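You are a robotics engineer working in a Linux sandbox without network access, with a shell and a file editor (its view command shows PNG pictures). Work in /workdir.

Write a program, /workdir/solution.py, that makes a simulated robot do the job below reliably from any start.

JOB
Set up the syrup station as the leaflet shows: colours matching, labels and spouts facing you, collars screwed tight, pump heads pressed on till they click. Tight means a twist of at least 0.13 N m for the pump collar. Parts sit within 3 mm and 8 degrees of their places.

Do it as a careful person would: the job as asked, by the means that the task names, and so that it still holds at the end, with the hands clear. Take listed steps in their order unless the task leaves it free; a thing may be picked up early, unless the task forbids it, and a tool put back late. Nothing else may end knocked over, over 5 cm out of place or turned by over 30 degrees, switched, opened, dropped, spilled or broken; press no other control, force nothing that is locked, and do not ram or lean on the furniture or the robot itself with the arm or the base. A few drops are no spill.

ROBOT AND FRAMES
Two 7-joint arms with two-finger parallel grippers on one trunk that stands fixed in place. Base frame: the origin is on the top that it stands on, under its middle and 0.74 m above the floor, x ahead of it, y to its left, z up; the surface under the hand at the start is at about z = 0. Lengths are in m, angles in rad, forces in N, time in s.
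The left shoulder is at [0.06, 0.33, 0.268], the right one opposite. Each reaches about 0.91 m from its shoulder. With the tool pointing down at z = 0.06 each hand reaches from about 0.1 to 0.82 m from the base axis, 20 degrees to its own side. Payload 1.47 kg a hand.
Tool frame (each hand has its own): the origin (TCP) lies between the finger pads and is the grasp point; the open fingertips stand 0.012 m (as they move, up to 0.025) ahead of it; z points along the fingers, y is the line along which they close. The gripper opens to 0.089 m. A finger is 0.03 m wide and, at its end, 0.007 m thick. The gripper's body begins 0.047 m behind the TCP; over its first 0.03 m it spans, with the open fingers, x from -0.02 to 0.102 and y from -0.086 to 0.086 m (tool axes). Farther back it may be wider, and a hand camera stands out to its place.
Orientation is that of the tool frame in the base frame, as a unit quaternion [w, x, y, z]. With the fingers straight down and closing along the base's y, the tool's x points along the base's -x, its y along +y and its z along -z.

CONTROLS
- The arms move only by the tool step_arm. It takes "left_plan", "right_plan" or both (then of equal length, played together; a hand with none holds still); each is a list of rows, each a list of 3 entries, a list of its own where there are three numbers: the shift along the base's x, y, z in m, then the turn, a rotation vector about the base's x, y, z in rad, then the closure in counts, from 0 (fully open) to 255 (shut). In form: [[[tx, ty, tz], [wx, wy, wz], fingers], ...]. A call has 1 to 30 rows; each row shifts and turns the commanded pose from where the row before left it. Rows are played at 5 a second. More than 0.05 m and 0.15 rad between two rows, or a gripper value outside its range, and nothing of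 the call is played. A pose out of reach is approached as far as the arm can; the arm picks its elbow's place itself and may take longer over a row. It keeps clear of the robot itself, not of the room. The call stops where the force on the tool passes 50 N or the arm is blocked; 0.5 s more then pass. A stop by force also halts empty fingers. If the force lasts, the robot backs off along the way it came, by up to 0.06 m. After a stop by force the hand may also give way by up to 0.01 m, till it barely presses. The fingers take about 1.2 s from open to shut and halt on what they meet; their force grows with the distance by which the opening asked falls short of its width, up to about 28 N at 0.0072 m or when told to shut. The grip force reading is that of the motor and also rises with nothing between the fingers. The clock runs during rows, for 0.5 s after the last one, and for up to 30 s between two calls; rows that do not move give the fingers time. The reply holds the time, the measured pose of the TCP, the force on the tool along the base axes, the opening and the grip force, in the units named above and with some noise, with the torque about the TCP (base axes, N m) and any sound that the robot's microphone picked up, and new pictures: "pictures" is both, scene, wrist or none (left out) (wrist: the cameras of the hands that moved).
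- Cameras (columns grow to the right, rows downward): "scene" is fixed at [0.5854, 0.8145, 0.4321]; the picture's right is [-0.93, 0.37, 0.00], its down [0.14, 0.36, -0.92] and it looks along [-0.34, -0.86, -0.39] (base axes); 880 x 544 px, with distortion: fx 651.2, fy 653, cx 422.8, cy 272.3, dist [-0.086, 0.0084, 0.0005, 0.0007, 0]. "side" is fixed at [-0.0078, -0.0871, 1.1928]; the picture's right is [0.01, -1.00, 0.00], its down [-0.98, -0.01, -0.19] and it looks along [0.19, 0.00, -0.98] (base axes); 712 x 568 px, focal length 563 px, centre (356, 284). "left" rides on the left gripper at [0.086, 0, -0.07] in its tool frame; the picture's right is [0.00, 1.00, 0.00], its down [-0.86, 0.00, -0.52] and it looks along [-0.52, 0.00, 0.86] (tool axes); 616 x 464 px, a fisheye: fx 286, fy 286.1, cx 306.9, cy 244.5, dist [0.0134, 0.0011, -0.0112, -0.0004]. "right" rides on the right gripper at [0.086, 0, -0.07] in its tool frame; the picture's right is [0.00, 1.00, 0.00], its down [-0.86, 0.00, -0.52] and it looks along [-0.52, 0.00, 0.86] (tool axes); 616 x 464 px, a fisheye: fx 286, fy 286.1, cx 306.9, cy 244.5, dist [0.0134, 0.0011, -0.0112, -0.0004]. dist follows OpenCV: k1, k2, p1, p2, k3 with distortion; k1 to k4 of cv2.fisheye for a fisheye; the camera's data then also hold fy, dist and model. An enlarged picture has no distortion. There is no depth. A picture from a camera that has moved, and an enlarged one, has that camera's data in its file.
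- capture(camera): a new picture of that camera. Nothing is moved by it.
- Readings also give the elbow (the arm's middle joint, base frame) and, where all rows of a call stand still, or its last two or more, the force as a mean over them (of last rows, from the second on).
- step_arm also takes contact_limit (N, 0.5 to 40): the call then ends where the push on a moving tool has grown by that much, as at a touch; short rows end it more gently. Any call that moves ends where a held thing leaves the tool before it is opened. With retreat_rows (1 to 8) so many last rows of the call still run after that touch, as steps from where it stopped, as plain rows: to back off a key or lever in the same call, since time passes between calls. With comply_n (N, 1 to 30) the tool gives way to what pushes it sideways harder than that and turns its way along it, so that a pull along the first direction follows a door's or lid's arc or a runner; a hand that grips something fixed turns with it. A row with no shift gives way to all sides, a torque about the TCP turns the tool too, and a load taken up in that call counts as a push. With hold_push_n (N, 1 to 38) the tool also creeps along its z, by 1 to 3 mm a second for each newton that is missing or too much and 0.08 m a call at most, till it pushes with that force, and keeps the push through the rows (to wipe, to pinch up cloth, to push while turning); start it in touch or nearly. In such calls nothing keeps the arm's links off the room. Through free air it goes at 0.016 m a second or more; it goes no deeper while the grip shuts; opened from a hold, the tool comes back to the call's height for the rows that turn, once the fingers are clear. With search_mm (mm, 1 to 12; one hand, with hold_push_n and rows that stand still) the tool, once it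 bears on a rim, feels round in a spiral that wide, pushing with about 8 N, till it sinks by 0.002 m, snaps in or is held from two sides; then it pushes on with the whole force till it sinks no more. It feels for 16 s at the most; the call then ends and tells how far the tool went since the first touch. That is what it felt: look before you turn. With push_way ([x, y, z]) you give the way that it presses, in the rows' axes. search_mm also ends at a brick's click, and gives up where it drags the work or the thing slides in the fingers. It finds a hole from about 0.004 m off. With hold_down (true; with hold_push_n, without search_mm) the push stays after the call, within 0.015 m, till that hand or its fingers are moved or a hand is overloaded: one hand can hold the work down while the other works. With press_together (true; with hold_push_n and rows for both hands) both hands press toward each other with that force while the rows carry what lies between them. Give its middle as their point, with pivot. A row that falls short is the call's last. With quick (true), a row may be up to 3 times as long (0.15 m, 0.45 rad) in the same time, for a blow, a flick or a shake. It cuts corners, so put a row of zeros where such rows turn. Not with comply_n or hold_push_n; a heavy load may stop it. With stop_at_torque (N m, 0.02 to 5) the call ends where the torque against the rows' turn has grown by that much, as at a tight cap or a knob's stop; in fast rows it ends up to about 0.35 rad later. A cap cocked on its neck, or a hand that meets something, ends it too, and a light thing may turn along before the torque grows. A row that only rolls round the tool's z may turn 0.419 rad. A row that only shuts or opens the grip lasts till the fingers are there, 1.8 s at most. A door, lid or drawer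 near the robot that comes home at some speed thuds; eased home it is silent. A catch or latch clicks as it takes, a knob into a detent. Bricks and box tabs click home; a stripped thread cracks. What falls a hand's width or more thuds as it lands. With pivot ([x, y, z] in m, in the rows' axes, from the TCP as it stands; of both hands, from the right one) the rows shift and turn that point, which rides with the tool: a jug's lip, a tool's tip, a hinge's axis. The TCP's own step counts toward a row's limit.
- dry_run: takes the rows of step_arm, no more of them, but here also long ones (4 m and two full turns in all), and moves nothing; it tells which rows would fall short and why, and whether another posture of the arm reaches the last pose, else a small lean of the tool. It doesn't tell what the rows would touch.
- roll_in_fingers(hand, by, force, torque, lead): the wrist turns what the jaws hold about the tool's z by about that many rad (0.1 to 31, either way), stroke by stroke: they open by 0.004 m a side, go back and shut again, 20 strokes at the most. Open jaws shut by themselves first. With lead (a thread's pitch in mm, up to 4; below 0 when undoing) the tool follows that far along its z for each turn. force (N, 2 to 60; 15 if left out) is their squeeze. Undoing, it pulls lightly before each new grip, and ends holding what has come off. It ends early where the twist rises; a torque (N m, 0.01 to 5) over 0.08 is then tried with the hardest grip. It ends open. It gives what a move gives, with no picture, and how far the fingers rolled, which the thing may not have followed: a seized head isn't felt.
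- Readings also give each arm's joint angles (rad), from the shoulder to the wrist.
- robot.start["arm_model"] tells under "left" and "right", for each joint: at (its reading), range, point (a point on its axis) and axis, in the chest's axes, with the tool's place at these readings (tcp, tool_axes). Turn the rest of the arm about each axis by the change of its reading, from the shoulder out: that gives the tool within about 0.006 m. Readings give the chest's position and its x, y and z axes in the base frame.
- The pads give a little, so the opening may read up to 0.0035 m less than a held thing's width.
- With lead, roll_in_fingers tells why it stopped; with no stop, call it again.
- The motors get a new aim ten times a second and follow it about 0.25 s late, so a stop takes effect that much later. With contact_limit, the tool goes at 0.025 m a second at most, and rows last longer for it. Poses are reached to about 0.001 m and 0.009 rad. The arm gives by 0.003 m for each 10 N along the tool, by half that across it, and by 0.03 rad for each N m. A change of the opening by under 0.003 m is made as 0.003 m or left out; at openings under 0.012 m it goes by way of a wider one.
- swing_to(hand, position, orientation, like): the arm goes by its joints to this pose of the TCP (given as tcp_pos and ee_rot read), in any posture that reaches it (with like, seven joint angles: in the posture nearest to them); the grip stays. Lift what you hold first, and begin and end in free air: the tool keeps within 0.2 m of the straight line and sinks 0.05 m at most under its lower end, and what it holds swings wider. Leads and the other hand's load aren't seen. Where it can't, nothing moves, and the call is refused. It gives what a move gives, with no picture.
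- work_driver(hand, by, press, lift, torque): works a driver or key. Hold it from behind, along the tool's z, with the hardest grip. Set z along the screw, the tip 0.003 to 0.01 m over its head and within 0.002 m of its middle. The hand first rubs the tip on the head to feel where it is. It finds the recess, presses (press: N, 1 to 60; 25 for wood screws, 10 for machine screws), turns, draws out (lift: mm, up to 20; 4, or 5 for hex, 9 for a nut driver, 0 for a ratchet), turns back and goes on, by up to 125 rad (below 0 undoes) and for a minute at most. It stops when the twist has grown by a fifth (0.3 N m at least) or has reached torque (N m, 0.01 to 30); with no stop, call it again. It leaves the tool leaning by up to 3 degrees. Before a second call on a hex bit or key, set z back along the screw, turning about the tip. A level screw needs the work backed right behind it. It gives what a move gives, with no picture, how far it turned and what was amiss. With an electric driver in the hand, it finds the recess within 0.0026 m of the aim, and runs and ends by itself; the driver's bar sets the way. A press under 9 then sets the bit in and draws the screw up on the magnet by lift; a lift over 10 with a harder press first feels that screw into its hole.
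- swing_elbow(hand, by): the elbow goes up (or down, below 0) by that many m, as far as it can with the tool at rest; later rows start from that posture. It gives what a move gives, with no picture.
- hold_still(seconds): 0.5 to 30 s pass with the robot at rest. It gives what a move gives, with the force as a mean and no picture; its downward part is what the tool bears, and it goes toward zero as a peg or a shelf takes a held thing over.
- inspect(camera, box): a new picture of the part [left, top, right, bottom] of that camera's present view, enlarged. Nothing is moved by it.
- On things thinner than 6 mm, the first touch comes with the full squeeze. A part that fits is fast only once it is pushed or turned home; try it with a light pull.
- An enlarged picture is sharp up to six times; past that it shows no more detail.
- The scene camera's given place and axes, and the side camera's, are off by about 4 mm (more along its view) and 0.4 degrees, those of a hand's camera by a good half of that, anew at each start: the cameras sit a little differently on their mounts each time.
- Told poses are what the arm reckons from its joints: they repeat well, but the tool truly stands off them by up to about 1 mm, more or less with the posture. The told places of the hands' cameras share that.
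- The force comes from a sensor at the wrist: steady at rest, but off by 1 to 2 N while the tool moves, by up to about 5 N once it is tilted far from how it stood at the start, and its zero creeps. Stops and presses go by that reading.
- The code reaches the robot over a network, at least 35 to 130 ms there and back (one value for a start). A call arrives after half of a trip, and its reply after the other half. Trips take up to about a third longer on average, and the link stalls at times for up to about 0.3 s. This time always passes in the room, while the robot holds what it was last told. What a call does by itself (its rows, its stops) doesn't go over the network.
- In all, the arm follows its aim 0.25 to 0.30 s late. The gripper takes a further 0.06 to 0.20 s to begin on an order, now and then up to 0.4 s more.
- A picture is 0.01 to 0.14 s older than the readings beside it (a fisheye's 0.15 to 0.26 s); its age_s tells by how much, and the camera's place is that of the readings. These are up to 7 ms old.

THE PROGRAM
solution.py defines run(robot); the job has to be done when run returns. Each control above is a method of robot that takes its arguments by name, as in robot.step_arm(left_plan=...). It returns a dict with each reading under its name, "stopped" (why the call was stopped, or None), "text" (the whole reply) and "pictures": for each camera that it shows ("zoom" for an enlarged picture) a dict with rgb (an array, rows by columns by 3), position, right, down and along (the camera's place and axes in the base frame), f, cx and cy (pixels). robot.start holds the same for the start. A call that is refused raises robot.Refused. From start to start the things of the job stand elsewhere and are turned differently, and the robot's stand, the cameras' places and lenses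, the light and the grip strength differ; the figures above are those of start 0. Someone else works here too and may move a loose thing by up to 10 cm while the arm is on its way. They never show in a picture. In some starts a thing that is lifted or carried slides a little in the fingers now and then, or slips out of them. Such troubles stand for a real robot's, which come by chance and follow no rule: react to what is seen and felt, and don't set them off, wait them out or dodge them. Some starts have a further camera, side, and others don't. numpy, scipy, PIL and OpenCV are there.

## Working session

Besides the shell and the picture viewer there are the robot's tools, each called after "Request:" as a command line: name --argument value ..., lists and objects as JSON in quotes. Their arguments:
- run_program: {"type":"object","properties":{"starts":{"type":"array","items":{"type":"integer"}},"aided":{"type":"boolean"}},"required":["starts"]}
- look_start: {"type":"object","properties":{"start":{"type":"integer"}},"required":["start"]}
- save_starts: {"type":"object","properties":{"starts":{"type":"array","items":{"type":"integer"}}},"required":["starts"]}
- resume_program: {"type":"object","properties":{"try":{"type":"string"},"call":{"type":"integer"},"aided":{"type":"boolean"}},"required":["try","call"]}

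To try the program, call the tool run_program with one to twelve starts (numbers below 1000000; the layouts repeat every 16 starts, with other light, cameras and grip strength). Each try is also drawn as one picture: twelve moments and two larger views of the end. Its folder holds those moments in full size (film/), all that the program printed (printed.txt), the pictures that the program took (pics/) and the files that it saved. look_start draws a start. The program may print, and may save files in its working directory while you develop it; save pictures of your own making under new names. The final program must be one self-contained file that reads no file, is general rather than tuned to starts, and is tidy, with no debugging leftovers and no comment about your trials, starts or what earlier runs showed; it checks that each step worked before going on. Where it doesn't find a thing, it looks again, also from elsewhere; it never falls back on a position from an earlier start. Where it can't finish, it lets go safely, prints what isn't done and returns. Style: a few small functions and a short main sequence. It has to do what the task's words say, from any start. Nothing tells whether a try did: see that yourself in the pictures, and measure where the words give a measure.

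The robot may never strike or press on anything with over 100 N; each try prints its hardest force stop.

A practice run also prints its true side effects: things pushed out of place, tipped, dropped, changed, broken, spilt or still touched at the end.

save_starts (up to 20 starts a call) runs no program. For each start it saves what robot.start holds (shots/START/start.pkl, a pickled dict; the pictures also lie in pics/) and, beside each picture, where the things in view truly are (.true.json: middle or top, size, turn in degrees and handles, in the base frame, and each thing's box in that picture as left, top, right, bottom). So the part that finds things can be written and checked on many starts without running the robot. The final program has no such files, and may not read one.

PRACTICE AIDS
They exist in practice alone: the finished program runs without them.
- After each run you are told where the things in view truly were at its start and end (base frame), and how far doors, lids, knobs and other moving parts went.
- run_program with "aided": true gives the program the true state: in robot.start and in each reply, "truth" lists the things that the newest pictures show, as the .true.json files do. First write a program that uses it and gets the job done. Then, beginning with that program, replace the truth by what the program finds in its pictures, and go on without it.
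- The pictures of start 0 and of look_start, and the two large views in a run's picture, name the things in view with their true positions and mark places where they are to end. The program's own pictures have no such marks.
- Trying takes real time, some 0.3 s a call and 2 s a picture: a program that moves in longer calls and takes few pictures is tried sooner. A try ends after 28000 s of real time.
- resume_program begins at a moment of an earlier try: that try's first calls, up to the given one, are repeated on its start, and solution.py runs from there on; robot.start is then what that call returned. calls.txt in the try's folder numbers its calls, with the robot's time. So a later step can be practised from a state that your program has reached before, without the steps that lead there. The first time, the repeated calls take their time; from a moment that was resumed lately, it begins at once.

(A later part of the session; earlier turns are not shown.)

```bash
. /workdir/dev/env; cd /workdir; cat src/6_*.py
```

```text
# ---------------------------------------------------------------- finding things

FLAT = np.array([0.008, 0.008, 0, 0, 0, 0.08])
# Ways in which a part may sit between the jaws: its tilt, its scatter, and how much better it has to suit the picture.
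SLIDES = [(0, [0.0015, 0.001, 0.001, 0.003, 0.006, 0.005], 0), (0, [0.004, 0.001, 0.005, 0.003, 0.006, 0.005], 0.05)] + [
    (tilt, [0.004, 0.001, 0.005, 0.01, 0.08, 0.015], 0.1 + 0.1 * abs(tilt)) for tilt in (0, 0.25, -0.25, 0.5, -0.5)]
MOUNT_SLOP = np.array([0.002, 0.002, 0.004, 0.005, 0.005, 0.005])
# The share of a thing's outline that has to be found.
SURE = {"pan": 0.6, "grate": 0.62, "bottle": 0.56, "pump": 0.68, "collar": 0.66, "head": 0.6}
REVERSED = [pose(yaw=np.pi)]
LOOKALIKES = {"rack": REVERSED, "stand": REVERSED, "grate": [pose(y=0.014), pose(y=-0.014)],
              "bottle": [pose(yaw=np.pi / 6), pose(yaw=-np.pi / 6)]}
SPOUT = np.linspace([-0.018, 0, 0.02], [-0.048, 0, 0.02], 10)
SPOUT_TURNS = np.array([pose(yaw=yaw) for yaw in np.arange(14) * np.pi / 7])
SWEEP = np.vstack([*apply(SPOUT_TURNS, SPOUT), skin_of("head")])
PALM = Solid((-29, -54, -150), (25, 54, -47))
LABEL = np.array([[(-0.0285, y, z) for y in np.linspace(-0.015, 0.015, 11)] for z in np.arange(0.02, 0.09, 0.001)])
STRIPS = np.array([[(x, y, 0.01) for y in np.linspace(-0.1, 0.1, 41)] for x in (-0.012, -0.004, 0.004, 0.012, -0.05, -0.04, 0.04, 0.05)])
CELLS = np.array(list(product(np.arange(-0.14, 0.8, 0.04), np.arange(-0.86, 0.87, 0.04), [0.02])))


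def photograph(scene, arm):
    arm.settle()
    picture = scene.robot.capture(camera=arm.side)["pictures"][arm.side]
    hand = [solid.grown(1.5) for solid in hand_solids(arm.width)[:7]] + [PALM]
    blinds = [solid.moved(arm.tool) for solid in hand] + arm.links(arm.joints)[:-7] + scene.partner(arm)
    return View(picture, camera_pose(picture) @ arm.mount_error, MAST + COLUMNS + blinds)


def enlarge(scene, arm, view, points):
    """The part of the view round these points, enlarged where that helps."""
    pixels = np.clip(view.project(points), 0, view.size)
    middle, half = (pixels.min(0) + pixels.max(0)) / 2, max(0.55 * np.ptp(pixels, axis=0).max() + 14, 45)
    if half > 190:
        return view
    box = np.clip(np.r_[middle - half, middle + half], 0, np.tile(view.size, 2)).astype(int)
    picture = scene.robot.inspect(camera=arm.side, box=box.tolist())["pictures"]["zoom"]
    return View(picture, view.camera @ inverse(camera_pose(view.picture)) @ camera_pose(picture), view.blinds, view.camera)


def readings(scene, thing, T):
    """The poses that a thing which seems to be at T may have: resting there, turned another way, or the other way up."""
    if thing.placed or thing is scene.leaflet or thing.is_seat(T) or thing.kind == "pump" and upright(T):
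        return [T]
    rest = rest_of(thing.kind, T).pose
    spot, board = T @ inverse(rest), scene.stand.solids()[:1] if thing.kind in ("collar", "head", "pump") else []
    spot = pose(*spot[:2, 3], 0.01 if board and gap(spot[:3, 3] * [1, 1, 0], board) < 0.003 else 0, heading(spot))
    flips = [other.pose for other in RESTS[thing.kind] if other.pose is not rest and lying(other.pose) == lying(rest)]
    shifts = [np.eye(4), *(REVERSED if lying(rest) else LOOKALIKES.get(thing.kind, ()))]
    unsure = thing.kind == "head" or thing.upset and thing.kind not in TRAYS
    return [spot @ shift @ way for way in [rest, *flips * unsure] for shift in shifts]


def match(scene, view, thing, T, freedom=FLAT):
    """The pose near T at which a resting thing suits the picture best, and the share of its outline found there."""
    fits = [fit([view], thing, start, freedom, scene.cover(thing))[:2] for start in readings(scene, thing, T)]
    return max(fits, key=lambda result: result[1] + 0.06 * (thing.found and result is fits[0]))


def trace_spout(scene, view, head, T, share):
    """Tries a head's spout all round: its disc suits the picture whichever way that points."""
    starts = [start for start in T @ SPOUT_TURNS if view.shows(apply(start, SPOUT), scene.cover(head)).mean() > 0.7]
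    fits = [fit([view], head, start, FLAT * [0.3, 0.3, 0, 0, 0, 1.5], scene.cover(head))[:2] for start in starts]
    return max([(T, share)] + [result for result in fits if result[1] > max(share + 0.05, 0.65)], key=lambda result: result[1])


def locate(scene, arm, view, thing, T, freedom=FLAT, bar=0):
    """Measures a thing near the pose T in an enlarged picture. Tells whether it is there."""
    view = enlarge(scene, arm, view, apply(T, SWEEP if thing.kind == "head" else skin_of(thing.kind)))
    T, share = match(scene, view, thing, T, freedom)
    if thing.kind == "head" and 0.35 < share < 0.85 and not lying(T):
        T, share = trace_spout(scene, view, thing, T, share)
    if there := share > max(SURE.get(thing.kind, 0.5) * (0.8 if thing.found else 1), bar):
        scene.update(thing, T)
        thing.share = share
    return there


def guesses(scene, view, thing):
    """Poses that are worth a closer look for a missing thing."""
    if thing is scene.leaflet:
        wide = np.array([0.03, 0.04, 0, 0, 0, 0.1])
        return [match(scene, view, thing, scene.rack.pose @ pose(0.29, y), wide)[0] for y in (0, -0.09, 0.09)]
    poses = [] if thing.pose is None else [thing.pose]
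    if thing.setbacks and thing.base.found:
        poses.append(thing.loose())
    rests = [rest.pose for rest in RESTS[thing.kind] if upright(rest.pose) or thing.upset and lying(rest.pose)]
    if thing.kind == "pump":
        poses, rests = poses + [scene.stand.pose @ holder for holder in HOLDERS if scene.stand.found], rests[1:]
    area = [] if thing is scene.rack else [WORK_AREA.moved(scene.rack.pose)]
    for rest in rests:
        poses += [T for T in spots(view, thing, rest, scene.cover(thing)) if not area or gap(T[:3, 3], area) < 0][:4]
    return poses


def is_dark(view, T):
    """Whether a tray at pose T is darker than what lies beside it, as the grate is and the pan is not."""
    darkness = sample(view.tone("dark"), view.project(apply(T, STRIPS)))
    return np.median(darkness[:4]) > np.median(darkness[4:]) + 0.2


def in_sight(scene, view, thing, T):
    """How much of a thing at pose T the view shows, if no other thing is known to be there."""
    if thing.kind in TRAYS and is_dark(view, T) != (thing.kind == "grate"):
        return 0
    holders = thing.bases() if thing.is_seat(T) else [scene.stand] if thing.kind == "pump" else []
    riders = [other for other in scene.things if other.placed and thing in other.bases()]
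    skin, others = apply(T, skin_of(thing.kind)), scene.cover(thing, *holders, *riders, *scene.pumps * (thing is scene.stand))
    return view.shows(skin, others).mean() * (gap(skin, MAST + others).min() > -0.004)


def look_for(scene, arm, view, thing):
    """Searches one picture for a missing thing."""
    matches = [match(scene, view, thing, guess) for guess in guesses(scene, view, thing)]
    for T, share in sorted(matches, key=lambda result: -result[1])[:4]:
        if share > 0.4 and in_sight(scene, view, thing, T) > 0.6 and locate(scene, arm, view, thing, T):
            thing.placed, thing.faces = thing.is_seat(thing.pose), dict.fromkeys(FACES * (thing.kind == "bottle"), 0)
            return


def suspects(bottle):
    """The turns of those faces of a bottle that may still bear its label, the likeliest first."""
    ranked = sorted(bottle.faces, key=lambda turn: -bottle.faces[turn])
    return [turn for turn in ranked if bottle.faces[turn] > bottle.faces[ranked[0]] - 0.25]


def readable(scene, view, bottle):
    """Those suspects among a bottle's faces that the view shows well."""
    faces = {turn: bottle.pose @ pose(yaw=turn) for turn in suspects(bottle)}
    return [turn for turn, face in faces.items()
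            if -(ray := view.eye - apply(face, LABEL[40])[5]) @ face[:3, 0] > 0.27 * norm(ray)
            and view.shows(apply(face, LABEL[15::10, ::2]), scene.cover(bottle)).mean() > 0.85]


def label_contrast(view, bottle, turn):
    """How much whiter the label's two bands are on a bottle's face than the colour below and between them."""
    rows = sample(view.tone("white") - view.tone(bottle.tone), view.project(apply(bottle.pose @ pose(yaw=turn), LABEL)))
    return max(min(np.percentile(rows[k + 10:k + 24], 30), np.percentile(rows[k + 43:k + 54], 30))
               - max(rows[k:k + 5].mean(), np.percentile(rows[k + 26:k + 41], 25)) for k in range(0, 16, 2))


def take_label(bottle):
    """Turns a bottle's frame to the face that most likely bears its label."""
    bottle.pose, bottle.faces = bottle.pose @ pose(yaw=suspects(bottle)[0]), {}


def read_label(scene, arm, view, bottle):
    """Weighs the faces that the view shows, till only one is left."""
    if shown := readable(scene, view, bottle):
        view = enlarge(scene, arm, view, bottle.skin())
    for turn in shown:
        bottle.faces[turn] += label_contrast(view, bottle, turn) - 0.4
    if len(suspects(bottle)) == 1:
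        take_label(bottle)


def unread(scene, things):
    return [thing for thing in things if thing.found and thing.faces and upright(thing.pose) and not scene.holder(thing)]


def scan(scene, arm, view, things):
    """Searches one picture for the missing things, for a better measure of the roughly known ones, and for labels."""
    for thing in things:
        if not thing.found and (scene.rack.found or thing is scene.rack):
            look_for(scene, arm, view, thing)
        elif thing.found and thing.share < 0.75 and not thing.placed and thing.kind != "pump" and not scene.holder(thing):
            if norm(thing.pose[:3, 3] - view.eye) < 0.6 and in_sight(scene, view, thing, thing.pose) > 0.9:
                locate(scene, arm, view, thing, thing.pose, bar=thing.share)
    for bottle in unread(scene, things):
        read_label(scene, arm, view, bottle)


@cache
def viewpoints(arm):
    """Joint angles from which this hand can look over the table, and the views that it would have."""
    tools = np.array([downward(x, y, VIEW_HEIGHT, yaw) for x, y, yaw in product(
        np.arange(-0.1, 0.6, 0.12), np.arange(-0.66, 0.67, 0.12), np.arange(8) * np.pi / 4)])
    joints, slack = arm.solve(tools, arm.posture(tools, 0))
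    blinds = [MAST + COLUMNS + [solid.moved(tool) for solid in hand_solids(OPEN)[:-2]] + arm.links(angles)[:-7]
              for tool, angles in zip(tools[slack > 0.25], joints[slack > 0.25])]
    return joints[slack > 0.25], [View(arm.lens, tool @ arm.mount, blind) for tool, blind in zip(tools[slack > 0.25], blinds)]


def choose_view(scene, arms, worth, used):
    """Takes one of the arms to the viewpoint, not yet used, whose view is worth most."""
    options = []
    for arm in arms:
        joints, views = viewpoints(arm)
        room = arm.gaps(joints, outer_skin(arm)[::5], scene.fixtures() + scene.solids([arm.load]) + scene.parked.get(arm, [])).min(1)
        options += [(worth(view) * (1 if arm is scene.active else 0.7), arm, angles, view)
                    for angles, view, free in zip(joints, views, room > 0.04) if free and view not in used]
    for _, arm, angles, view in sorted(options, key=lambda option: -option[0])[:12]:
        used.append(view)
        if take_turn(scene, arm, angles):
            return
    raise Failed("there is no way to a place to look from")


def sought(scene, things):
    """How much each cell of the table is worth looking at for these things: most where they were last seen."""
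    weights = np.zeros(len(CELLS))
    area = block(200, 400, -1000, 1000, at=pose(0.3)) if scene.rack.pose is None else WORK_AREA.moved(scene.rack.pose)
    for thing in things:
        if not thing.found:
            near = scene.rack.pose @ pose(0.29) if thing is scene.leaflet and scene.rack.found else thing.pose
            weights += 0.002 + (0 if near is None else 0.02 * (norm(CELLS[:, :2] - near[:2, 3], axis=1) < 0.15))
    return weights * (area.distance(CELLS) < 0)


def survey(scene, things, used):
    """Looks from a dozen places at most, till the things are found and the bottles' labels read."""
    interest = np.ones(len(CELLS))
    for _ in range(12):
        if all(thing.found for thing in things) and not unread(scene, things):
            return
        view = photograph(scene, scene.active)
        scan(scene, scene.active, view, things)
        cover, bottles = scene.cover(), unread(scene, things)
        covered = lambda view: view.shows(CELLS, cover) * np.clip(3.5 - 5 * norm(CELLS - view.eye, axis=1), 0, 1)
        interest *= 1 - 0.85 * covered(view)
        weights = interest * sought(scene, things)
        if bottles or weights.any():
            choose_view(scene, scene.arms, lambda view: covered(view) @ weights + sum(
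                len(readable(scene, view, bottle)) / len(suspects(bottle)) * (0.8 - norm(bottle.pose[:3, 3] - view.eye))
                for bottle in bottles), used)
    for bottle in unread(scene, things):
        take_label(bottle)


def find(scene, things):
    """Searches the table for those of the things that are missing, several times over if need be."""
    used = []
    for attempt in range(4):
        survey(scene, things, used)
        if not (missing := [thing for thing in things if not thing.found]):
            return
        print("Looking again for: " + ", ".join(map(str, missing)))
        for thing in things:  # it may have fallen over, or one thing may have been taken for another
            thing.upset, thing.share = thing.upset or thing in missing, 0
            thing.found &= attempt != 1 or thing.placed or thing.base is None or bool(scene.holder(thing))
    raise Stuck("not found: " + ", ".join(map(str, missing)))


def calibrate(scene, arm):
    """Measures how a hand's camera sits on its mount, from pictures of the rack taken from three sides."""
    rack, views, used = scene.rack, [], []
    for count in range(6):
        choose_view(scene, [arm], lambda view: 3 + view.shows(rack.skin()[::9]).mean() - norm(view.eye - rack.pose[:3, 3]) - sum(
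            0.5 * max(view.mount[:3, 0] @ earlier.mount[:3, 0] + 0.3, 0) for earlier in views), used)
        wide = photograph(scene, arm)
        views.append(enlarge(scene, arm, wide, rack.skin()))
        scan(scene, arm, wide, [scene.leaflet, scene.stand])
        T, share, error = fit(views[-3:], rack, rack.pose, FLAT, scene.cover(rack), slop=MOUNT_SLOP)
        if count >= 2 and share > 0.6:
            arm.mount_error, rack.share, scene.stand.share = error, share, 0
            return scene.update(rack, T)
    rack.found = False
    raise Failed(f"the {arm.side} camera can't be set by the rack")


def review(scene, arm, view):
    """Checks that the loose things round the hand are still where they were."""
    for thing in scene.things:
        loose = thing.found and not thing.placed and thing is not arm.load and thing.kind not in ("pump", "leaflet")
        if loose and norm(thing.skin()[:, :2] - arm.tool[:2, 3], axis=1).min() < 0.15:
            if view.shows(thing.skin(), scene.cover(thing)).mean() > 0.6:
                thing.found = (fit([view], thing, thing.pose, FLAT / 3, scene.cover(thing))[1] > 0.5
                               or locate(scene, arm, view, thing, thing.pose))
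    if missing := [str(thing) for thing in scene.things if not thing.found]:
        raise Failed("no longer in its place: " + ", ".join(missing))


def measure_load(scene, arm, view):
    """Measures how the held part sits: as it was last seen, as it was taken, or slid from there. Tells whether it showed."""
    thing, pads = arm.load, pose(z=fingertip(arm.width) - 0.006)
    view, best, best_share = enlarge(scene, arm, view, thing.skin()), None, 0.35
    ways = [(pads @ pose(pitch=tilt) @ inverse(pads) @ arm.first_grasp, *rest) for tilt, *rest in SLIDES]
    for grasp, scatter, handicap in ways[:None if thing.kind in TRAYS else 3] + [(arm.grasp, SLIDES[0][1], 0.04)]:
        if best_share + handicap < 1:
            scatter = np.multiply(scatter, [1, 1, 1, 1, 1, 8 if thing.kind == "head" else 1])
            T, share, _ = fit([view], thing, arm.tool @ grasp, scatter, scene.cover(thing), arm.tool @ pads)
            if share - handicap > best_share:
                best, best_share = T, share - handicap
    if best is not None:
        thing.pose, arm.grasp = best, inverse(arm.tool) @ best
    return best is not None
```

```bash
. /workdir/dev/env; cd /workdir; cat src/7_*.py src/9_*.py
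```

```text
# ---------------------------------------------------------------- choosing an arm, a grip and a way down

TOPS = {"pan": 0.004, "grate": 0.02, "head": 0.0275}  # where the shut fingertips meet a part's middle
ENTRY = {"pan": 0.002, "grate": 0.002, "bottle": 0.032, "pump": 0.088, "collar": 0.044, "head": 0.002}
PITCHES = (0, 0.25, -0.25, 0.4, -0.4, 0.55, -0.55, 0.7, -0.7)
SHIFTS = np.array([(0, 0, 0)] + [(reach * np.cos(angle), reach * np.sin(angle), 0)
                                 for reach in (0.05, 0.11) for angle in np.arange(8) * np.pi / 4])
SWIVELS = np.array([0, 0.5, -0.5, 1, -1])
DETOUR = 6  # the cost of setting a part down on its way

Way = namedtuple("Way", "cost arm at grip depth hover joints")
NO_WAY = Way(np.inf, *[None] * 6)


def cheapest(ways):
    return min(ways, key=lambda way: way.cost, default=NO_WAY)


def grips(hold, pitches=PITCHES, frame=np.eye(4)):
    """Tool poses for a hold in the part's frame, each with its cost, the plainest first."""
    options = []
    for pitch, (ahead, aside), yaw in product(pitches, hold.places, np.radians(hold.yaws)):
        pads = pose(yaw=yaw) @ downward(ahead, aside, hold.tips + 0.008 * np.cos(pitch) + 0.015 * abs(np.sin(pitch)), 0, pitch)
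        cost = (12 if ahead else 2.5) * abs(pitch) + 12 * abs(ahead) + (ahead > 0)
        options.append((cost, frame @ pads @ pose(z=0.008 - fingertip(hold.width))))
    return sorted(options, key=lambda option: option[0])


def approach(scene, arm, thing, at, grip, widths, depth):
    """The best way down to a grip on a thing at a pose: from free air to depth above it, then straight down."""
    tool, part = at @ grip, apply(at, skin_of(thing.kind))
    if norm(tool[:2, 3] - SHOULDERS[arm.side]) > 0.88:
        return NO_WAY
    nest = [] if misfit(at, thing.goal(), 0.025, np.pi) else thing.bases()
    hand = np.vstack([hand_skin(width) for width in widths])
    strangers = scene.fixtures() + scene.parked[arm] + scene.solids([thing, *nest])
    obstacles = strangers + [solid for base in nest for solid in base.solids()]
    own = [solid.moved(at) for solid in SHAPES[thing.kind]]
    if gaps(apply(tool, hand)[None], obstacles).min() < 0.002:
        return NO_WAY
    if arm.load is not thing and gap(apply(tool, hand_skin(max(widths))), own).min() < 0.001:
        return NO_WAY

    lift = max(scene.free_height() + sag(thing) - min(part[:, 2].min(), tool[2, 3] - 0.025), depth)
    paths = np.tile(tool, (len(SHIFTS), 5, 1, 1))
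    paths[..., :3, 3] += np.array([1, 0.67, 0.33, 0, 0])[:, None] * (SHIFTS[:, None] + [0, 0, lift - depth])
    paths[:, :4, 2, 3] += depth
    seeds = np.vstack([arm.posture(paths[:, 0], swivel) for swivel in SWIVELS])
    hovers, slack = arm.solve(np.tile(paths[:, 0], (len(SWIVELS), 1, 1)), seeds)
    lows, low_slack = arm.solve(np.tile(tool, (len(SWIVELS), 1, 1)), hovers[::len(SHIFTS)])
    lows, slack = lows.repeat(len(SHIFTS), 0), np.minimum(slack, low_slack.repeat(len(SHIFTS)))
    repeats = sum(np.exp(-norm((tool - T)[:3] * [0.5, 0.5, 0.5, 12]) ** 2) for used, T in scene.tried if used is arm)
    costs = (3 * np.maximum(0.5 - slack, 0) + 0.08 * np.abs(lows[:, 6]) + 0.5 * np.abs(hovers[:, 2])
             + 5 * np.tile(norm(SHIFTS, axis=1), len(SWIVELS)) + 1.5 * repeats)
    costs[(slack < 0.05) | (np.abs(hovers - lows).max(1) > 1.5)] = np.inf

    bearing = gaps(part[None], obstacles)[0] < 0.003
    bearing[0] = bearing[len(strangers):] = True
    best = NO_WAY
    for index in np.argsort(costs)[:30]:
        if costs[index] >= best.cost:
            break
        path = paths[index % len(SHIFTS)]
        room = np.minimum(gaps(apply(path, hand), obstacles), arm.link_gaps(np.linspace(hovers[index], lows[index], 5), obstacles))
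        carried = gaps(apply(path[:4] @ inverse(tool), part), obstacles).min(0)
        carried[1:1 + len(BARRED)] += 0.02  # a part may come nearer to a column than a hand
        carried[len(strangers):] += 0.02 * thing.placed
        room = np.minimum(room.min(0), carried)
        cost = costs[index] + 2 * norm(np.maximum(1 - room[~bearing] / 0.02, 0) ** 2)
        if room.min() > 0.002 and cost < best.cost:
            best = Way(cost, arm, at, grip, depth, path[0], hovers[index])
    return best


def way_in(scene, arm, thing, grip):
    """The best way to bring a part to its place, with this grip on it."""
    hold, depth = HOLDS[thing.kind], 0.025 + ENTRY[thing.kind]
    seats = (raised(thing.goal(), hold.spare) @ turn for turn in turns(thing.kind))
    return cheapest(approach(scene, arm, thing, seat, grip, (hold.width, hold.release), depth) for seat in seats)


def counter_grip(kind, grip, width):
    """The plainest usual grip on a part that keeps clear of a hand which already has this grip on it, if there is one."""
    hold, giver = HOLDS[kind], [solid.moved(grip) for solid in hand_solids(width)]
    taker = np.vstack([hand_skin(hold.width), hand_skin(hold.opening)])
    return next((T for _, T in grips(hold, [0]) if gap(apply(T, taker), giver).min() > 0.002), None)


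def onward_cost(scene, arm, thing, rest, grip):
    """What it costs to bring a part to its place from this grip: by way of the other hand if it is not upright."""
    if not upright(rest.pose):
        arm, grip = scene.other(arm), counter_grip(thing.kind, grip, rest.hold.width)
    cost = np.inf if grip is None else way_in(scene, arm, thing, grip).cost
    return cost if cost < np.inf else DETOUR + 10 * (thing.kind == "pump")


def way_to_pick(scene, thing, at):
    """The best way to pick a part up from a pose, counting what it then costs to bring it to its place."""
    rest, best, onward = rest_of(thing.kind, at), NO_WAY, {}
    hold, depth = rest.hold, 0.1 if thing.kind == "pump" and upright(at) else 0.035
    for (cost, grip), arm in product(grips(hold, frame=inverse(rest.pose)), scene.arms):
        if cost >= best.cost:
            break
        way = approach(scene, arm, thing, at, grip, (hold.width, hold.opening), depth)
        cost += way.cost + (0 if arm is scene.active else 0.2)
        if cost < best.cost:
            key = arm, min(tuple((turn @ grip).round(3).flat) for turn in turns(thing.kind))
            onward[key] = onward.get(key) or onward_cost(scene, arm, thing, rest, grip)
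            best = cheapest([best, way._replace(cost=cost + onward[key])])
    return best


def way_to_work(scene, thing, hold):
    """The best way to come straight down on a part that is in its place."""
    return cheapest(approach(scene, arm, thing, thing.pose, grip, (hold.width, hold.opening), 0.03)
                    for (_, grip), arm in product(grips(hold, [0]), scene.arms))


def way_to_set_down(scene, arm):
    """A way to put the held part down where it can be taken with a better grip: a pump in the stand, others on the table."""
    thing, (rest, hold), area = arm.load, arm.rest, WORK_AREA.moved(scene.rack.pose)
    places = [pose(x, y, 0, yaw) @ rest for x, y, _ in sorted(CELLS, key=lambda cell: np.hypot(cell[0] - 0.25, cell[1]))
              for yaw in FACES]
    others, depth = TRUNK + scene.solids([thing]), 0.025
    if thing.kind == "pump" and upright(rest):
        places = [scene.stand.pose @ holder @ turn for turn in turns("pump") for holder in HOLDERS]
        others, depth = TRUNK + scene.solids([thing, scene.stand]), depth + ENTRY["pump"]
    free = (at for at in places if area.distance(part := apply(at, skin_of(thing.kind))).max() < -0.045
            and gaps(part[None], others).min() > 0.025)
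    ways = (approach(scene, arm, thing, at, inverse(arm.grasp), (hold.width, hold.release), depth) for at in islice(free, 240))
    best = NO_WAY
    for way in islice((way for way in ways if way.cost < np.inf), 12):
        best = cheapest([best, way._replace(cost=way.cost + min(way_to_pick(scene, thing, way.at).cost, 2 * DETOUR))])
        if best.cost < 3:
            break
    return best


def any_posture(scene, arm, tool):
    """The easiest joint angles that hold the tool at a pose in free air, and their cost."""
    seeds = arm.posture(np.tile(tool, (60, 1, 1)), 0)
    seeds[:, 4:] = np.random.default_rng(0).uniform([-2.5, 0.3, -3], [2.5, 2.5, 3], (60, 3))
    joints, slack = arm.solve(np.tile(tool, (60, 1, 1)), seeds)
    room = arm.gaps(joints, hand_skin(OPEN)[::3], scene.fixtures() + scene.solids([arm.load])).min(1)
    costs = np.where((slack > 0.3) & (room > 0.03), norm(joints[:, [1, 4, 6]], axis=1), np.inf)
    return joints[costs.argmin()], costs.min()


def meeting(scene, giver, grip):
    """Joint angles for both arms at which the other hand stands 0.08 m short of this grip on the giver's load."""
    taker, options = scene.other(giver), []
    for x, roll, turn in product((0.26, 0.34), (np.copysign(np.pi / 2, SHOULDERS[giver.side][1]), 0), FACES):
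        at = pose(x, 0, 0.4 if roll else 0.33, roll=roll) @ pose(yaw=turn)
        give, cost = any_posture(scene, giver, at @ inverse(giver.grasp))
        take, more = any_posture(scene, taker, at @ grip @ pose(z=-0.08))
        if taker.gaps(take[None], hand_skin(OPEN)[::3], giver.body(give, BERTH)).min() > 0.005:
            options.append((cost + more, give, take))
    cost, give, take = min(options, key=lambda option: option[0], default=(np.inf, None, None))
    if cost == np.inf:
        raise Failed(f"there is no room to turn the {giver.load} over")
    return give, take


# ---------------------------------------------------------------- the job

FINISHES = {"pan": bed_in, "grate": bed_in, "collar": screw, "head": press}


def get_bearings(scene):
    """Finds the rack and sets both hands' cameras by it."""
    for arm in scene.arms:
        arm.move(raised(arm.tool, max(VIEW_HEIGHT - arm.tool[2, 3], 0)))
    waiting = [scene.active, scene.other(scene.active)]
    for _ in range(6):
        with suppress(Failed):
            find(scene, [scene.rack])
            calibrate(scene, waiting[0])
            waiting.pop(0)
        if not waiting:
            return
    raise Stuck("the cameras can't be set by the rack")


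def advance(scene, part):
    """Does the next thing that a part needs: into a hand, the right way up, into its place, fast."""
    find(scene, scene.things)
    if arm := scene.holder(part):
        (put if upright(arm.rest.pose) else hand_over)(scene, arm)
    elif part.kind in TRAYS and part.upset and not part.is_seat(part.pose):
        feel_over(scene, part)
    elif not part.sits():
        (align if part.placed and part.kind == "head" else pick)(scene, part)
    else:
        if part.kind in FINISHES:
            FINISHES[part.kind](scene, part)
        part.done = part.sits()


def do_step(scene, parts):
    """Does one step of the leaflet. A part that gives trouble is tried again after the others."""
    for _ in range(25 * len(parts)):
        part = min(parts, key=lambda part: (part.done, not scene.holder(part), part.setbacks))
        if part.done:
            return
        try:
            advance(scene, part)
        except Failed as trouble:
            print(f"Trying again: {trouble}")
            part.setbacks += 1
        for arm in scene.arms:
            withdraw(arm)
        if part.done:
            scene.tried.clear()
    raise Stuck(f"the {part} won't go into its place")


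def finish(scene):
    """Puts down whatever is still held and takes the hands clear."""
    for arm in scene.arms:
        for _ in range(3):
            with suppress(Failed):
                if arm.load:
                    set_down(scene, arm)
            withdraw(arm)
        if arm.load:
            top = arm.aim
            arm.move(raised(top, -top[2, 3]), 0.002, contact_limit=4)
            let_go(arm, arm.rest.hold.release)
            arm.move(top, 0.01)
    for arm in (scene.active, scene.other(scene.active)):
        with suppress(Failed):
            park(scene, arm)


def run(robot):
    scene = Scene(robot)
    try:
        get_bearings(scene)
        for parts in scene.steps:
            do_step(scene, parts)
    except Stuck as trouble:
        print(f"Stopped: {trouble}")
    finish(scene)
    left = [str(part) for parts in scene.steps for part in parts if not part.done]
    print("Not done: " + ", ".join(left) if left else "The syrup station is set up.")
```

```bash
. /workdir/dev/env; cd /workdir; cat src/8_*.py
```

```text
# ---------------------------------------------------------------- handling

def go_over(scene, thing, way, opening=None):
    """Takes the hand to the top of its way down, and checks that the rest of the way is in reach and clear."""
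    if way.cost == np.inf:
        raise Failed(f"there is no room to handle the {thing}")
    arm, tool = way.arm, way.at @ way.grip
    scene.tried.append((arm, tool))
    if opening is not None:
        arm.jaws(opening)
    if not take_turn(scene, arm, way.joints):
        raise Failed(f"there is no way to the {thing}")
    rows = arm.rows_between(arm.aim, raised(tool, way.depth), 0.03) + arm.rows_between(raised(tool, way.depth), tool, 0.03)
    if "every row is in reach" not in scene.robot.dry_run(**{f"{arm.side}_plan": rows})["text"]:
        raise Failed(f"the {arm.side} hand can't get down to the {thing}")
    scene.tried.pop()
    view = photograph(scene, arm)
    if arm.load and measure_load(scene, arm, view) and misfit(inverse(arm.grasp), way.grip, 0.008, 0.08):
        raise Failed(f"the {thing} has slid between the jaws")
    review(scene, arm, view)
    scene.tried.append((arm, tool))
    arm.way_out = way


def lower(arm, target, step=0.005):
    if not arm.move(target, step, contact_limit=6):
        raise Failed(f"the {arm.side} hand was stopped on its way down")


def holding(arm):
    return abs(arm.width - arm.rest.hold.width) < min(0.005, 0.6 * arm.rest.hold.width)


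def notice_loss(arm):
    """Takes note of a part that is no longer between the jaws."""
    if arm.load and not holding(arm):
        print(f"The {arm.load} has slipped out of the jaws.")
        arm.load.found, arm.load.upset = False, True
        arm.load.setbacks += 1
        let_go(arm, arm.rest.hold.opening)


def withdraw(arm):
    """Goes back up to free air, the way that the hand came down."""
    way, arm.way_out = arm.way_out, None
    notice_loss(arm)
    for _ in range(2 if way else 0):
        rise = max((way.at @ way.grip)[2, 3] + way.depth - arm.aim[2, 3], 0)
        arrived = arm.move(raised(arm.aim, rise), 0.01) and arm.move(way.hover, 0.025)
        notice_loss(arm)
        if arrived:
            return


def reach(scene, thing, way, opening):
    """Brings the jaws to their place on a thing, after a close look at it."""
    arm, landmark = way.arm, thing.landmark()
    go_over(scene, thing, way, opening)
    lower(arm, raised(way.at @ way.grip, way.depth))
    if not (there := locate(scene, arm, photograph(scene, arm), landmark, landmark.pose, FLAT / 2)):
        scene.doubt(landmark)
    if not there or misfit(thing.pose, way.at, 0.012, 0.2):
        raise Failed(f"the {thing} is not where it was")
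    lower(arm, raised(thing.pose @ way.grip, way.depth))
    lower(arm, raised(thing.pose @ way.grip, 0.012))
    lower(arm, thing.pose @ way.grip, 0.003)


def square_up(arm):
    """Turns the jaws till they lie flat on a bottle's faces. Askew, they close less far."""
    hold, way, before = HOLDS["bottle"], 1, np.inf
    for _ in range(4):
        askew = (arm.width - hold.width) / 0.035
        if not 0.025 < askew < 0.4:
            return
        way, before = way if askew < before else -way, askew
        arm.jaws(hold.opening)
        arm.move(arm.aim @ arm.grasp @ pose(yaw=way * min(askew, 0.15)) @ inverse(arm.grasp), 0.01)
        arm.jaws(hold.width - 0.012)


def grip(arm, thing, rest):
    arm.load, arm.rest, arm.patience = thing, rest, thing.setbacks + 2
    arm.grasp = arm.first_grasp = inverse(arm.aim) @ thing.pose
    arm.jaws(max(rest.hold.width - 0.012, 0))
    if thing.kind == "bottle" and upright(thing.pose):
        square_up(arm)
    if not holding(arm):
        let_go(arm, rest.hold.opening)
        raise Failed(f"the jaws missed the {thing}")


def let_go(arm, opening):
    arm.load = None
    arm.jaws(opening)


def pick(scene, thing):
    way, rest = way_to_pick(scene, thing, thing.pose), rest_of(thing.kind, thing.pose)
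    reach(scene, thing, way, rest.hold.opening)
    grip(way.arm, thing, rest)
    thing.placed = False


def hand_over(scene, giver):
    """Passes a part that was not upright to the other hand, which takes it with the usual grip."""
    thing, taker = giver.load, scene.other(giver)
    rest, usual = RESTS[thing.kind][0], counter_grip(thing.kind, inverse(giver.first_grasp), giver.rest.hold.width)
    if usual is None or thing.setbacks > giver.patience:
        return set_down(scene, giver)
    give, take = meeting(scene, giver, usual)
    taker.jaws(rest.hold.opening)
    if not (take_turn(scene, giver, give) and travel(scene, taker, take)):
        raise Failed(f"the hands can't meet to turn the {thing} over")
    measure_load(scene, giver, photograph(scene, giver))
    ready, target = taker.aim, thing.pose @ usual
    try:
        lower(taker, target @ pose(z=-0.03))
        lower(taker, target, 0.003)
        grip(taker, thing, rest)
        let_go(giver, giver.rest.hold.release)
        giver.move(giver.aim @ pose(z=-0.06), 0.005)
    finally:
        taker.move(ready, 0.005)
    scene.active = giver


def set_down(scene, arm):
    """Puts the held part down out of its place."""
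    thing, way = arm.load, way_to_set_down(scene, arm)
    go_over(scene, thing, way)
    lower(arm, raised(way.at @ inverse(arm.grasp), way.depth))
    lower(arm, raised(way.at @ inverse(arm.grasp), 0.006))
    arm.move(raised(way.at @ inverse(arm.grasp), -0.002), 0.0015, contact_limit=5)
    let_go(arm, arm.rest.hold.release)
    thing.pose, thing.found = way.at, thing.setbacks <= arm.patience and not thing.faces


def line_up(scene, way):
    """Lines the held part up over its place, both seen in one picture. Gives the tool pose that seats it."""
    arm, thing, landmark = way.arm, way.arm.load, way.arm.load.base.landmark()
    offset, target = inverse(thing.goal()) @ way.at, way.at @ inverse(arm.grasp)
    for _ in range(3):
        lower(arm, raised(target, way.depth))
        view = photograph(scene, arm)
        if not measure_load(scene, arm, view):
            raise Failed(f"the {thing} can't be made out between the jaws")
        if not locate(scene, arm, view, landmark, landmark.pose, FLAT / 3):
            scene.doubt(landmark)
            raise Failed(f"the {landmark} can't be made out under the {thing}")
        lag = pose(*(arm.aim - arm.tool)[:2, 3])
        target = lag @ thing.goal() @ offset @ inverse(arm.grasp)
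        if not misfit(raised(target, way.depth), arm.aim, 0.002, 0.03):
            break
    lower(arm, raised(target, way.depth))
    return target


def seat(arm, target):
    """Lowers the held part till the tool is at the target; where it meets a rim, it feels for the way in."""
    kind = arm.load.kind
    lower(arm, raised(target, ENTRY[kind] + 0.005))
    arm.move(raised(target, -0.002), 0.003 if kind == "pump" else 0.002, contact_limit=6)
    high = lambda: arm.tool[2, 3] > target[2, 3] + (-0.001 if kind == "head" else 0.003)
    for options in ({"rows": 6}, {"search_mm": 4}):
        if high():
            arm.push(14 if kind == "head" else 7, **options)
    if high():
        raise Failed(f"the {arm.load} did not go into its place")


def slide_in(arm, target):
    """Dips the further end of a tray into its place and slides it up to the wall there, so that the other end will fall in."""
    tray, end = target @ arm.grasp, -np.sign(inverse(arm.grasp)[1, 3])
    dipped = tray @ pose(y=-0.004 * end, roll=-0.055 * end) @ inverse(arm.grasp)
    lower(arm, raised(dipped, 0.012))
    arm.move(dipped, 0.002, contact_limit=6)
    if arm.tool[2, 3] > dipped[2, 3] + 0.004:
        raise Failed(f"the {arm.load} did not go into its place")
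    if arm.move(pose(*0.012 * end * tray[:3, 1]) @ arm.aim, 0.0005, contact_limit=3.5):
        arm.move(pose(*-0.008 * end * tray[:3, 1]) @ arm.aim, 0.002)


def put(scene, arm):
    """Puts the held part in its place, or else down where it can be looked at and taken with a better grip."""
    thing = arm.load
    if thing.setbacks:
        measure_load(scene, arm, photograph(scene, arm))
    way = way_in(scene, arm, thing, inverse(arm.grasp))
    if thing.kind != "pump" and (way.cost > DETOUR + 1 or thing.setbacks > arm.patience or thing.faces) or way.cost == np.inf:
        return set_down(scene, arm)
    go_over(scene, thing, way)
    (slide_in if thing.kind in TRAYS else seat)(arm, line_up(scene, way))
    let_go(arm, HOLDS[thing.kind].release)
    thing.pose, thing.placed = thing.loose(), True
    if thing.kind == "bottle":
        thing.faces = dict(zip(FACES, (0.2, 0, 0, 0)))
    if thing.kind not in TRAYS:
        check(scene, arm, thing)


def check(scene, arm, thing):
    """Makes sure by a picture from above that a part is at its place."""
    withdraw(arm)
    if not locate(scene, arm, photograph(scene, arm), thing, thing.pose, FLAT / 4) or not thing.is_seat(thing.pose):
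        thing.found = thing.placed = scene.rack.found = False
        thing.upset = True
        raise Failed(f"the {thing} does not sit right")


def poise(scene, thing):
    """Brings the shut fingertips to just above the middle of a part that is in its place. Gives the arm."""
    way = way_to_work(scene, thing, Hold(0, 0, 0, TOPS[thing.kind] + 0.013))
    reach(scene, thing, way, 0)
    return way.arm


def proud(arm, thing):
    """How far a part stands above its place, felt with the shut fingertips."""
    level = thing.goal()[2, 3] + TOPS[thing.kind] + fingertip(0)
    arm.move(raised(arm.aim, level - 0.004 - arm.aim[2, 3]), 0.001, contact_limit=4)
    return arm.tool[2, 3] - level


def feel_over(scene, tray):
    """Feels which way up a tray has fallen: when it is upright, a pan's middle is low and a grate's high."""
    tray.upset, way = False, way_to_work(scene, tray, Hold(0, 0, 0, 0.03 if upright(tray.pose) else -0.01))
    reach(scene, tray, way, 0)
    way.arm.move(raised(way.arm.aim, -0.021), 0.001, contact_limit=4)
    high = way.arm.tool[2, 3] - fingertip(0) > 0.012
    if upright(tray.pose) != (high == (tray.kind == "grate")):
        tray.pose = tray.pose @ TUMBLED[tray.kind][0].pose


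def bed_in(scene, tray):
    """Feels whether a tray lies flat in its place, and rubs it in if it has caught on the rim."""
    arm = poise(scene, tray)
    for search in (3, 5, 0):
        if (height := proud(arm, tray)) < 0.0008 or not search:
            break
        arm.push(6, search_mm=search)
        arm.move(raised(arm.aim, 0.006), 0.003)
    if not -0.003 < height < 0.0008:
        tray.pose, tray.placed, tray.found = raised(tray.goal(), HOLDS[tray.kind].spare), False, height > 0
        raise Failed(f"the {tray} does not lie flat")


def screw(scene, collar):
    """Screws a collar down till it is tight."""
    way = way_to_work(scene, collar, HOLDS["collar"])
    reach(scene, collar, way, HOLDS["collar"].opening)
    arm, start = way.arm, way.arm.tool[2, 3]
    reply = arm.read(scene.robot.roll_in_fingers(hand=arm.side, by=20, force=15, torque=0.2, lead=3))
    arm.aim = arm.tool
    arm.jaws(HOLDS["collar"].opening)
    collar.pose = raised(collar.pose, arm.tool[2, 3] - start)
    if "rose to the torque" not in str(reply["stopped"]) or collar.pose[2, 3] > collar.goal()[2, 3] + 0.002:
        raise Failed("a collar is not tight yet")


def align(scene, head):
    """Turns a head, where it sits, so that its spout comes round to the front."""
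    way = way_to_work(scene, head, HOLDS["head"])
    reach(scene, head, way, HOLDS["head"].opening)
    arm, askew = way.arm, np.clip(heading(inverse(head.goal()) @ head.pose), -0.3, 0.3)
    grip(arm, head, RESTS["head"][0])
    arm.move(head.pose @ pose(yaw=-askew) @ inverse(arm.grasp), 0.01, stop_at_torque=0.5)
    let_go(arm, HOLDS["head"].release)
    check(scene, arm, head)


def press(scene, head):
    """Presses a head, harder and harder, till it clicks."""
    arm = poise(scene, head)
    above = arm.aim
    if proud(arm, head) > 0.002:
        for force in (12, 20, 26, 32, 38, 38):
            if "heard" in arm.push(force, 8, comply_n=1.5):
                break
        arm.move(raised(arm.aim, 0.045), 0.005)
        arm.aim = arm.tool  # the arm has sprung back
        arm.move(above, 0.005)
    height = proud(arm, head)
    head.pose = raised(head.pose, head.goal()[2, 3] + height - head.pose[2, 3])
    if height > 0.002:
        raise Failed(f"the {head} did not click")
    check(scene, arm, head)
```

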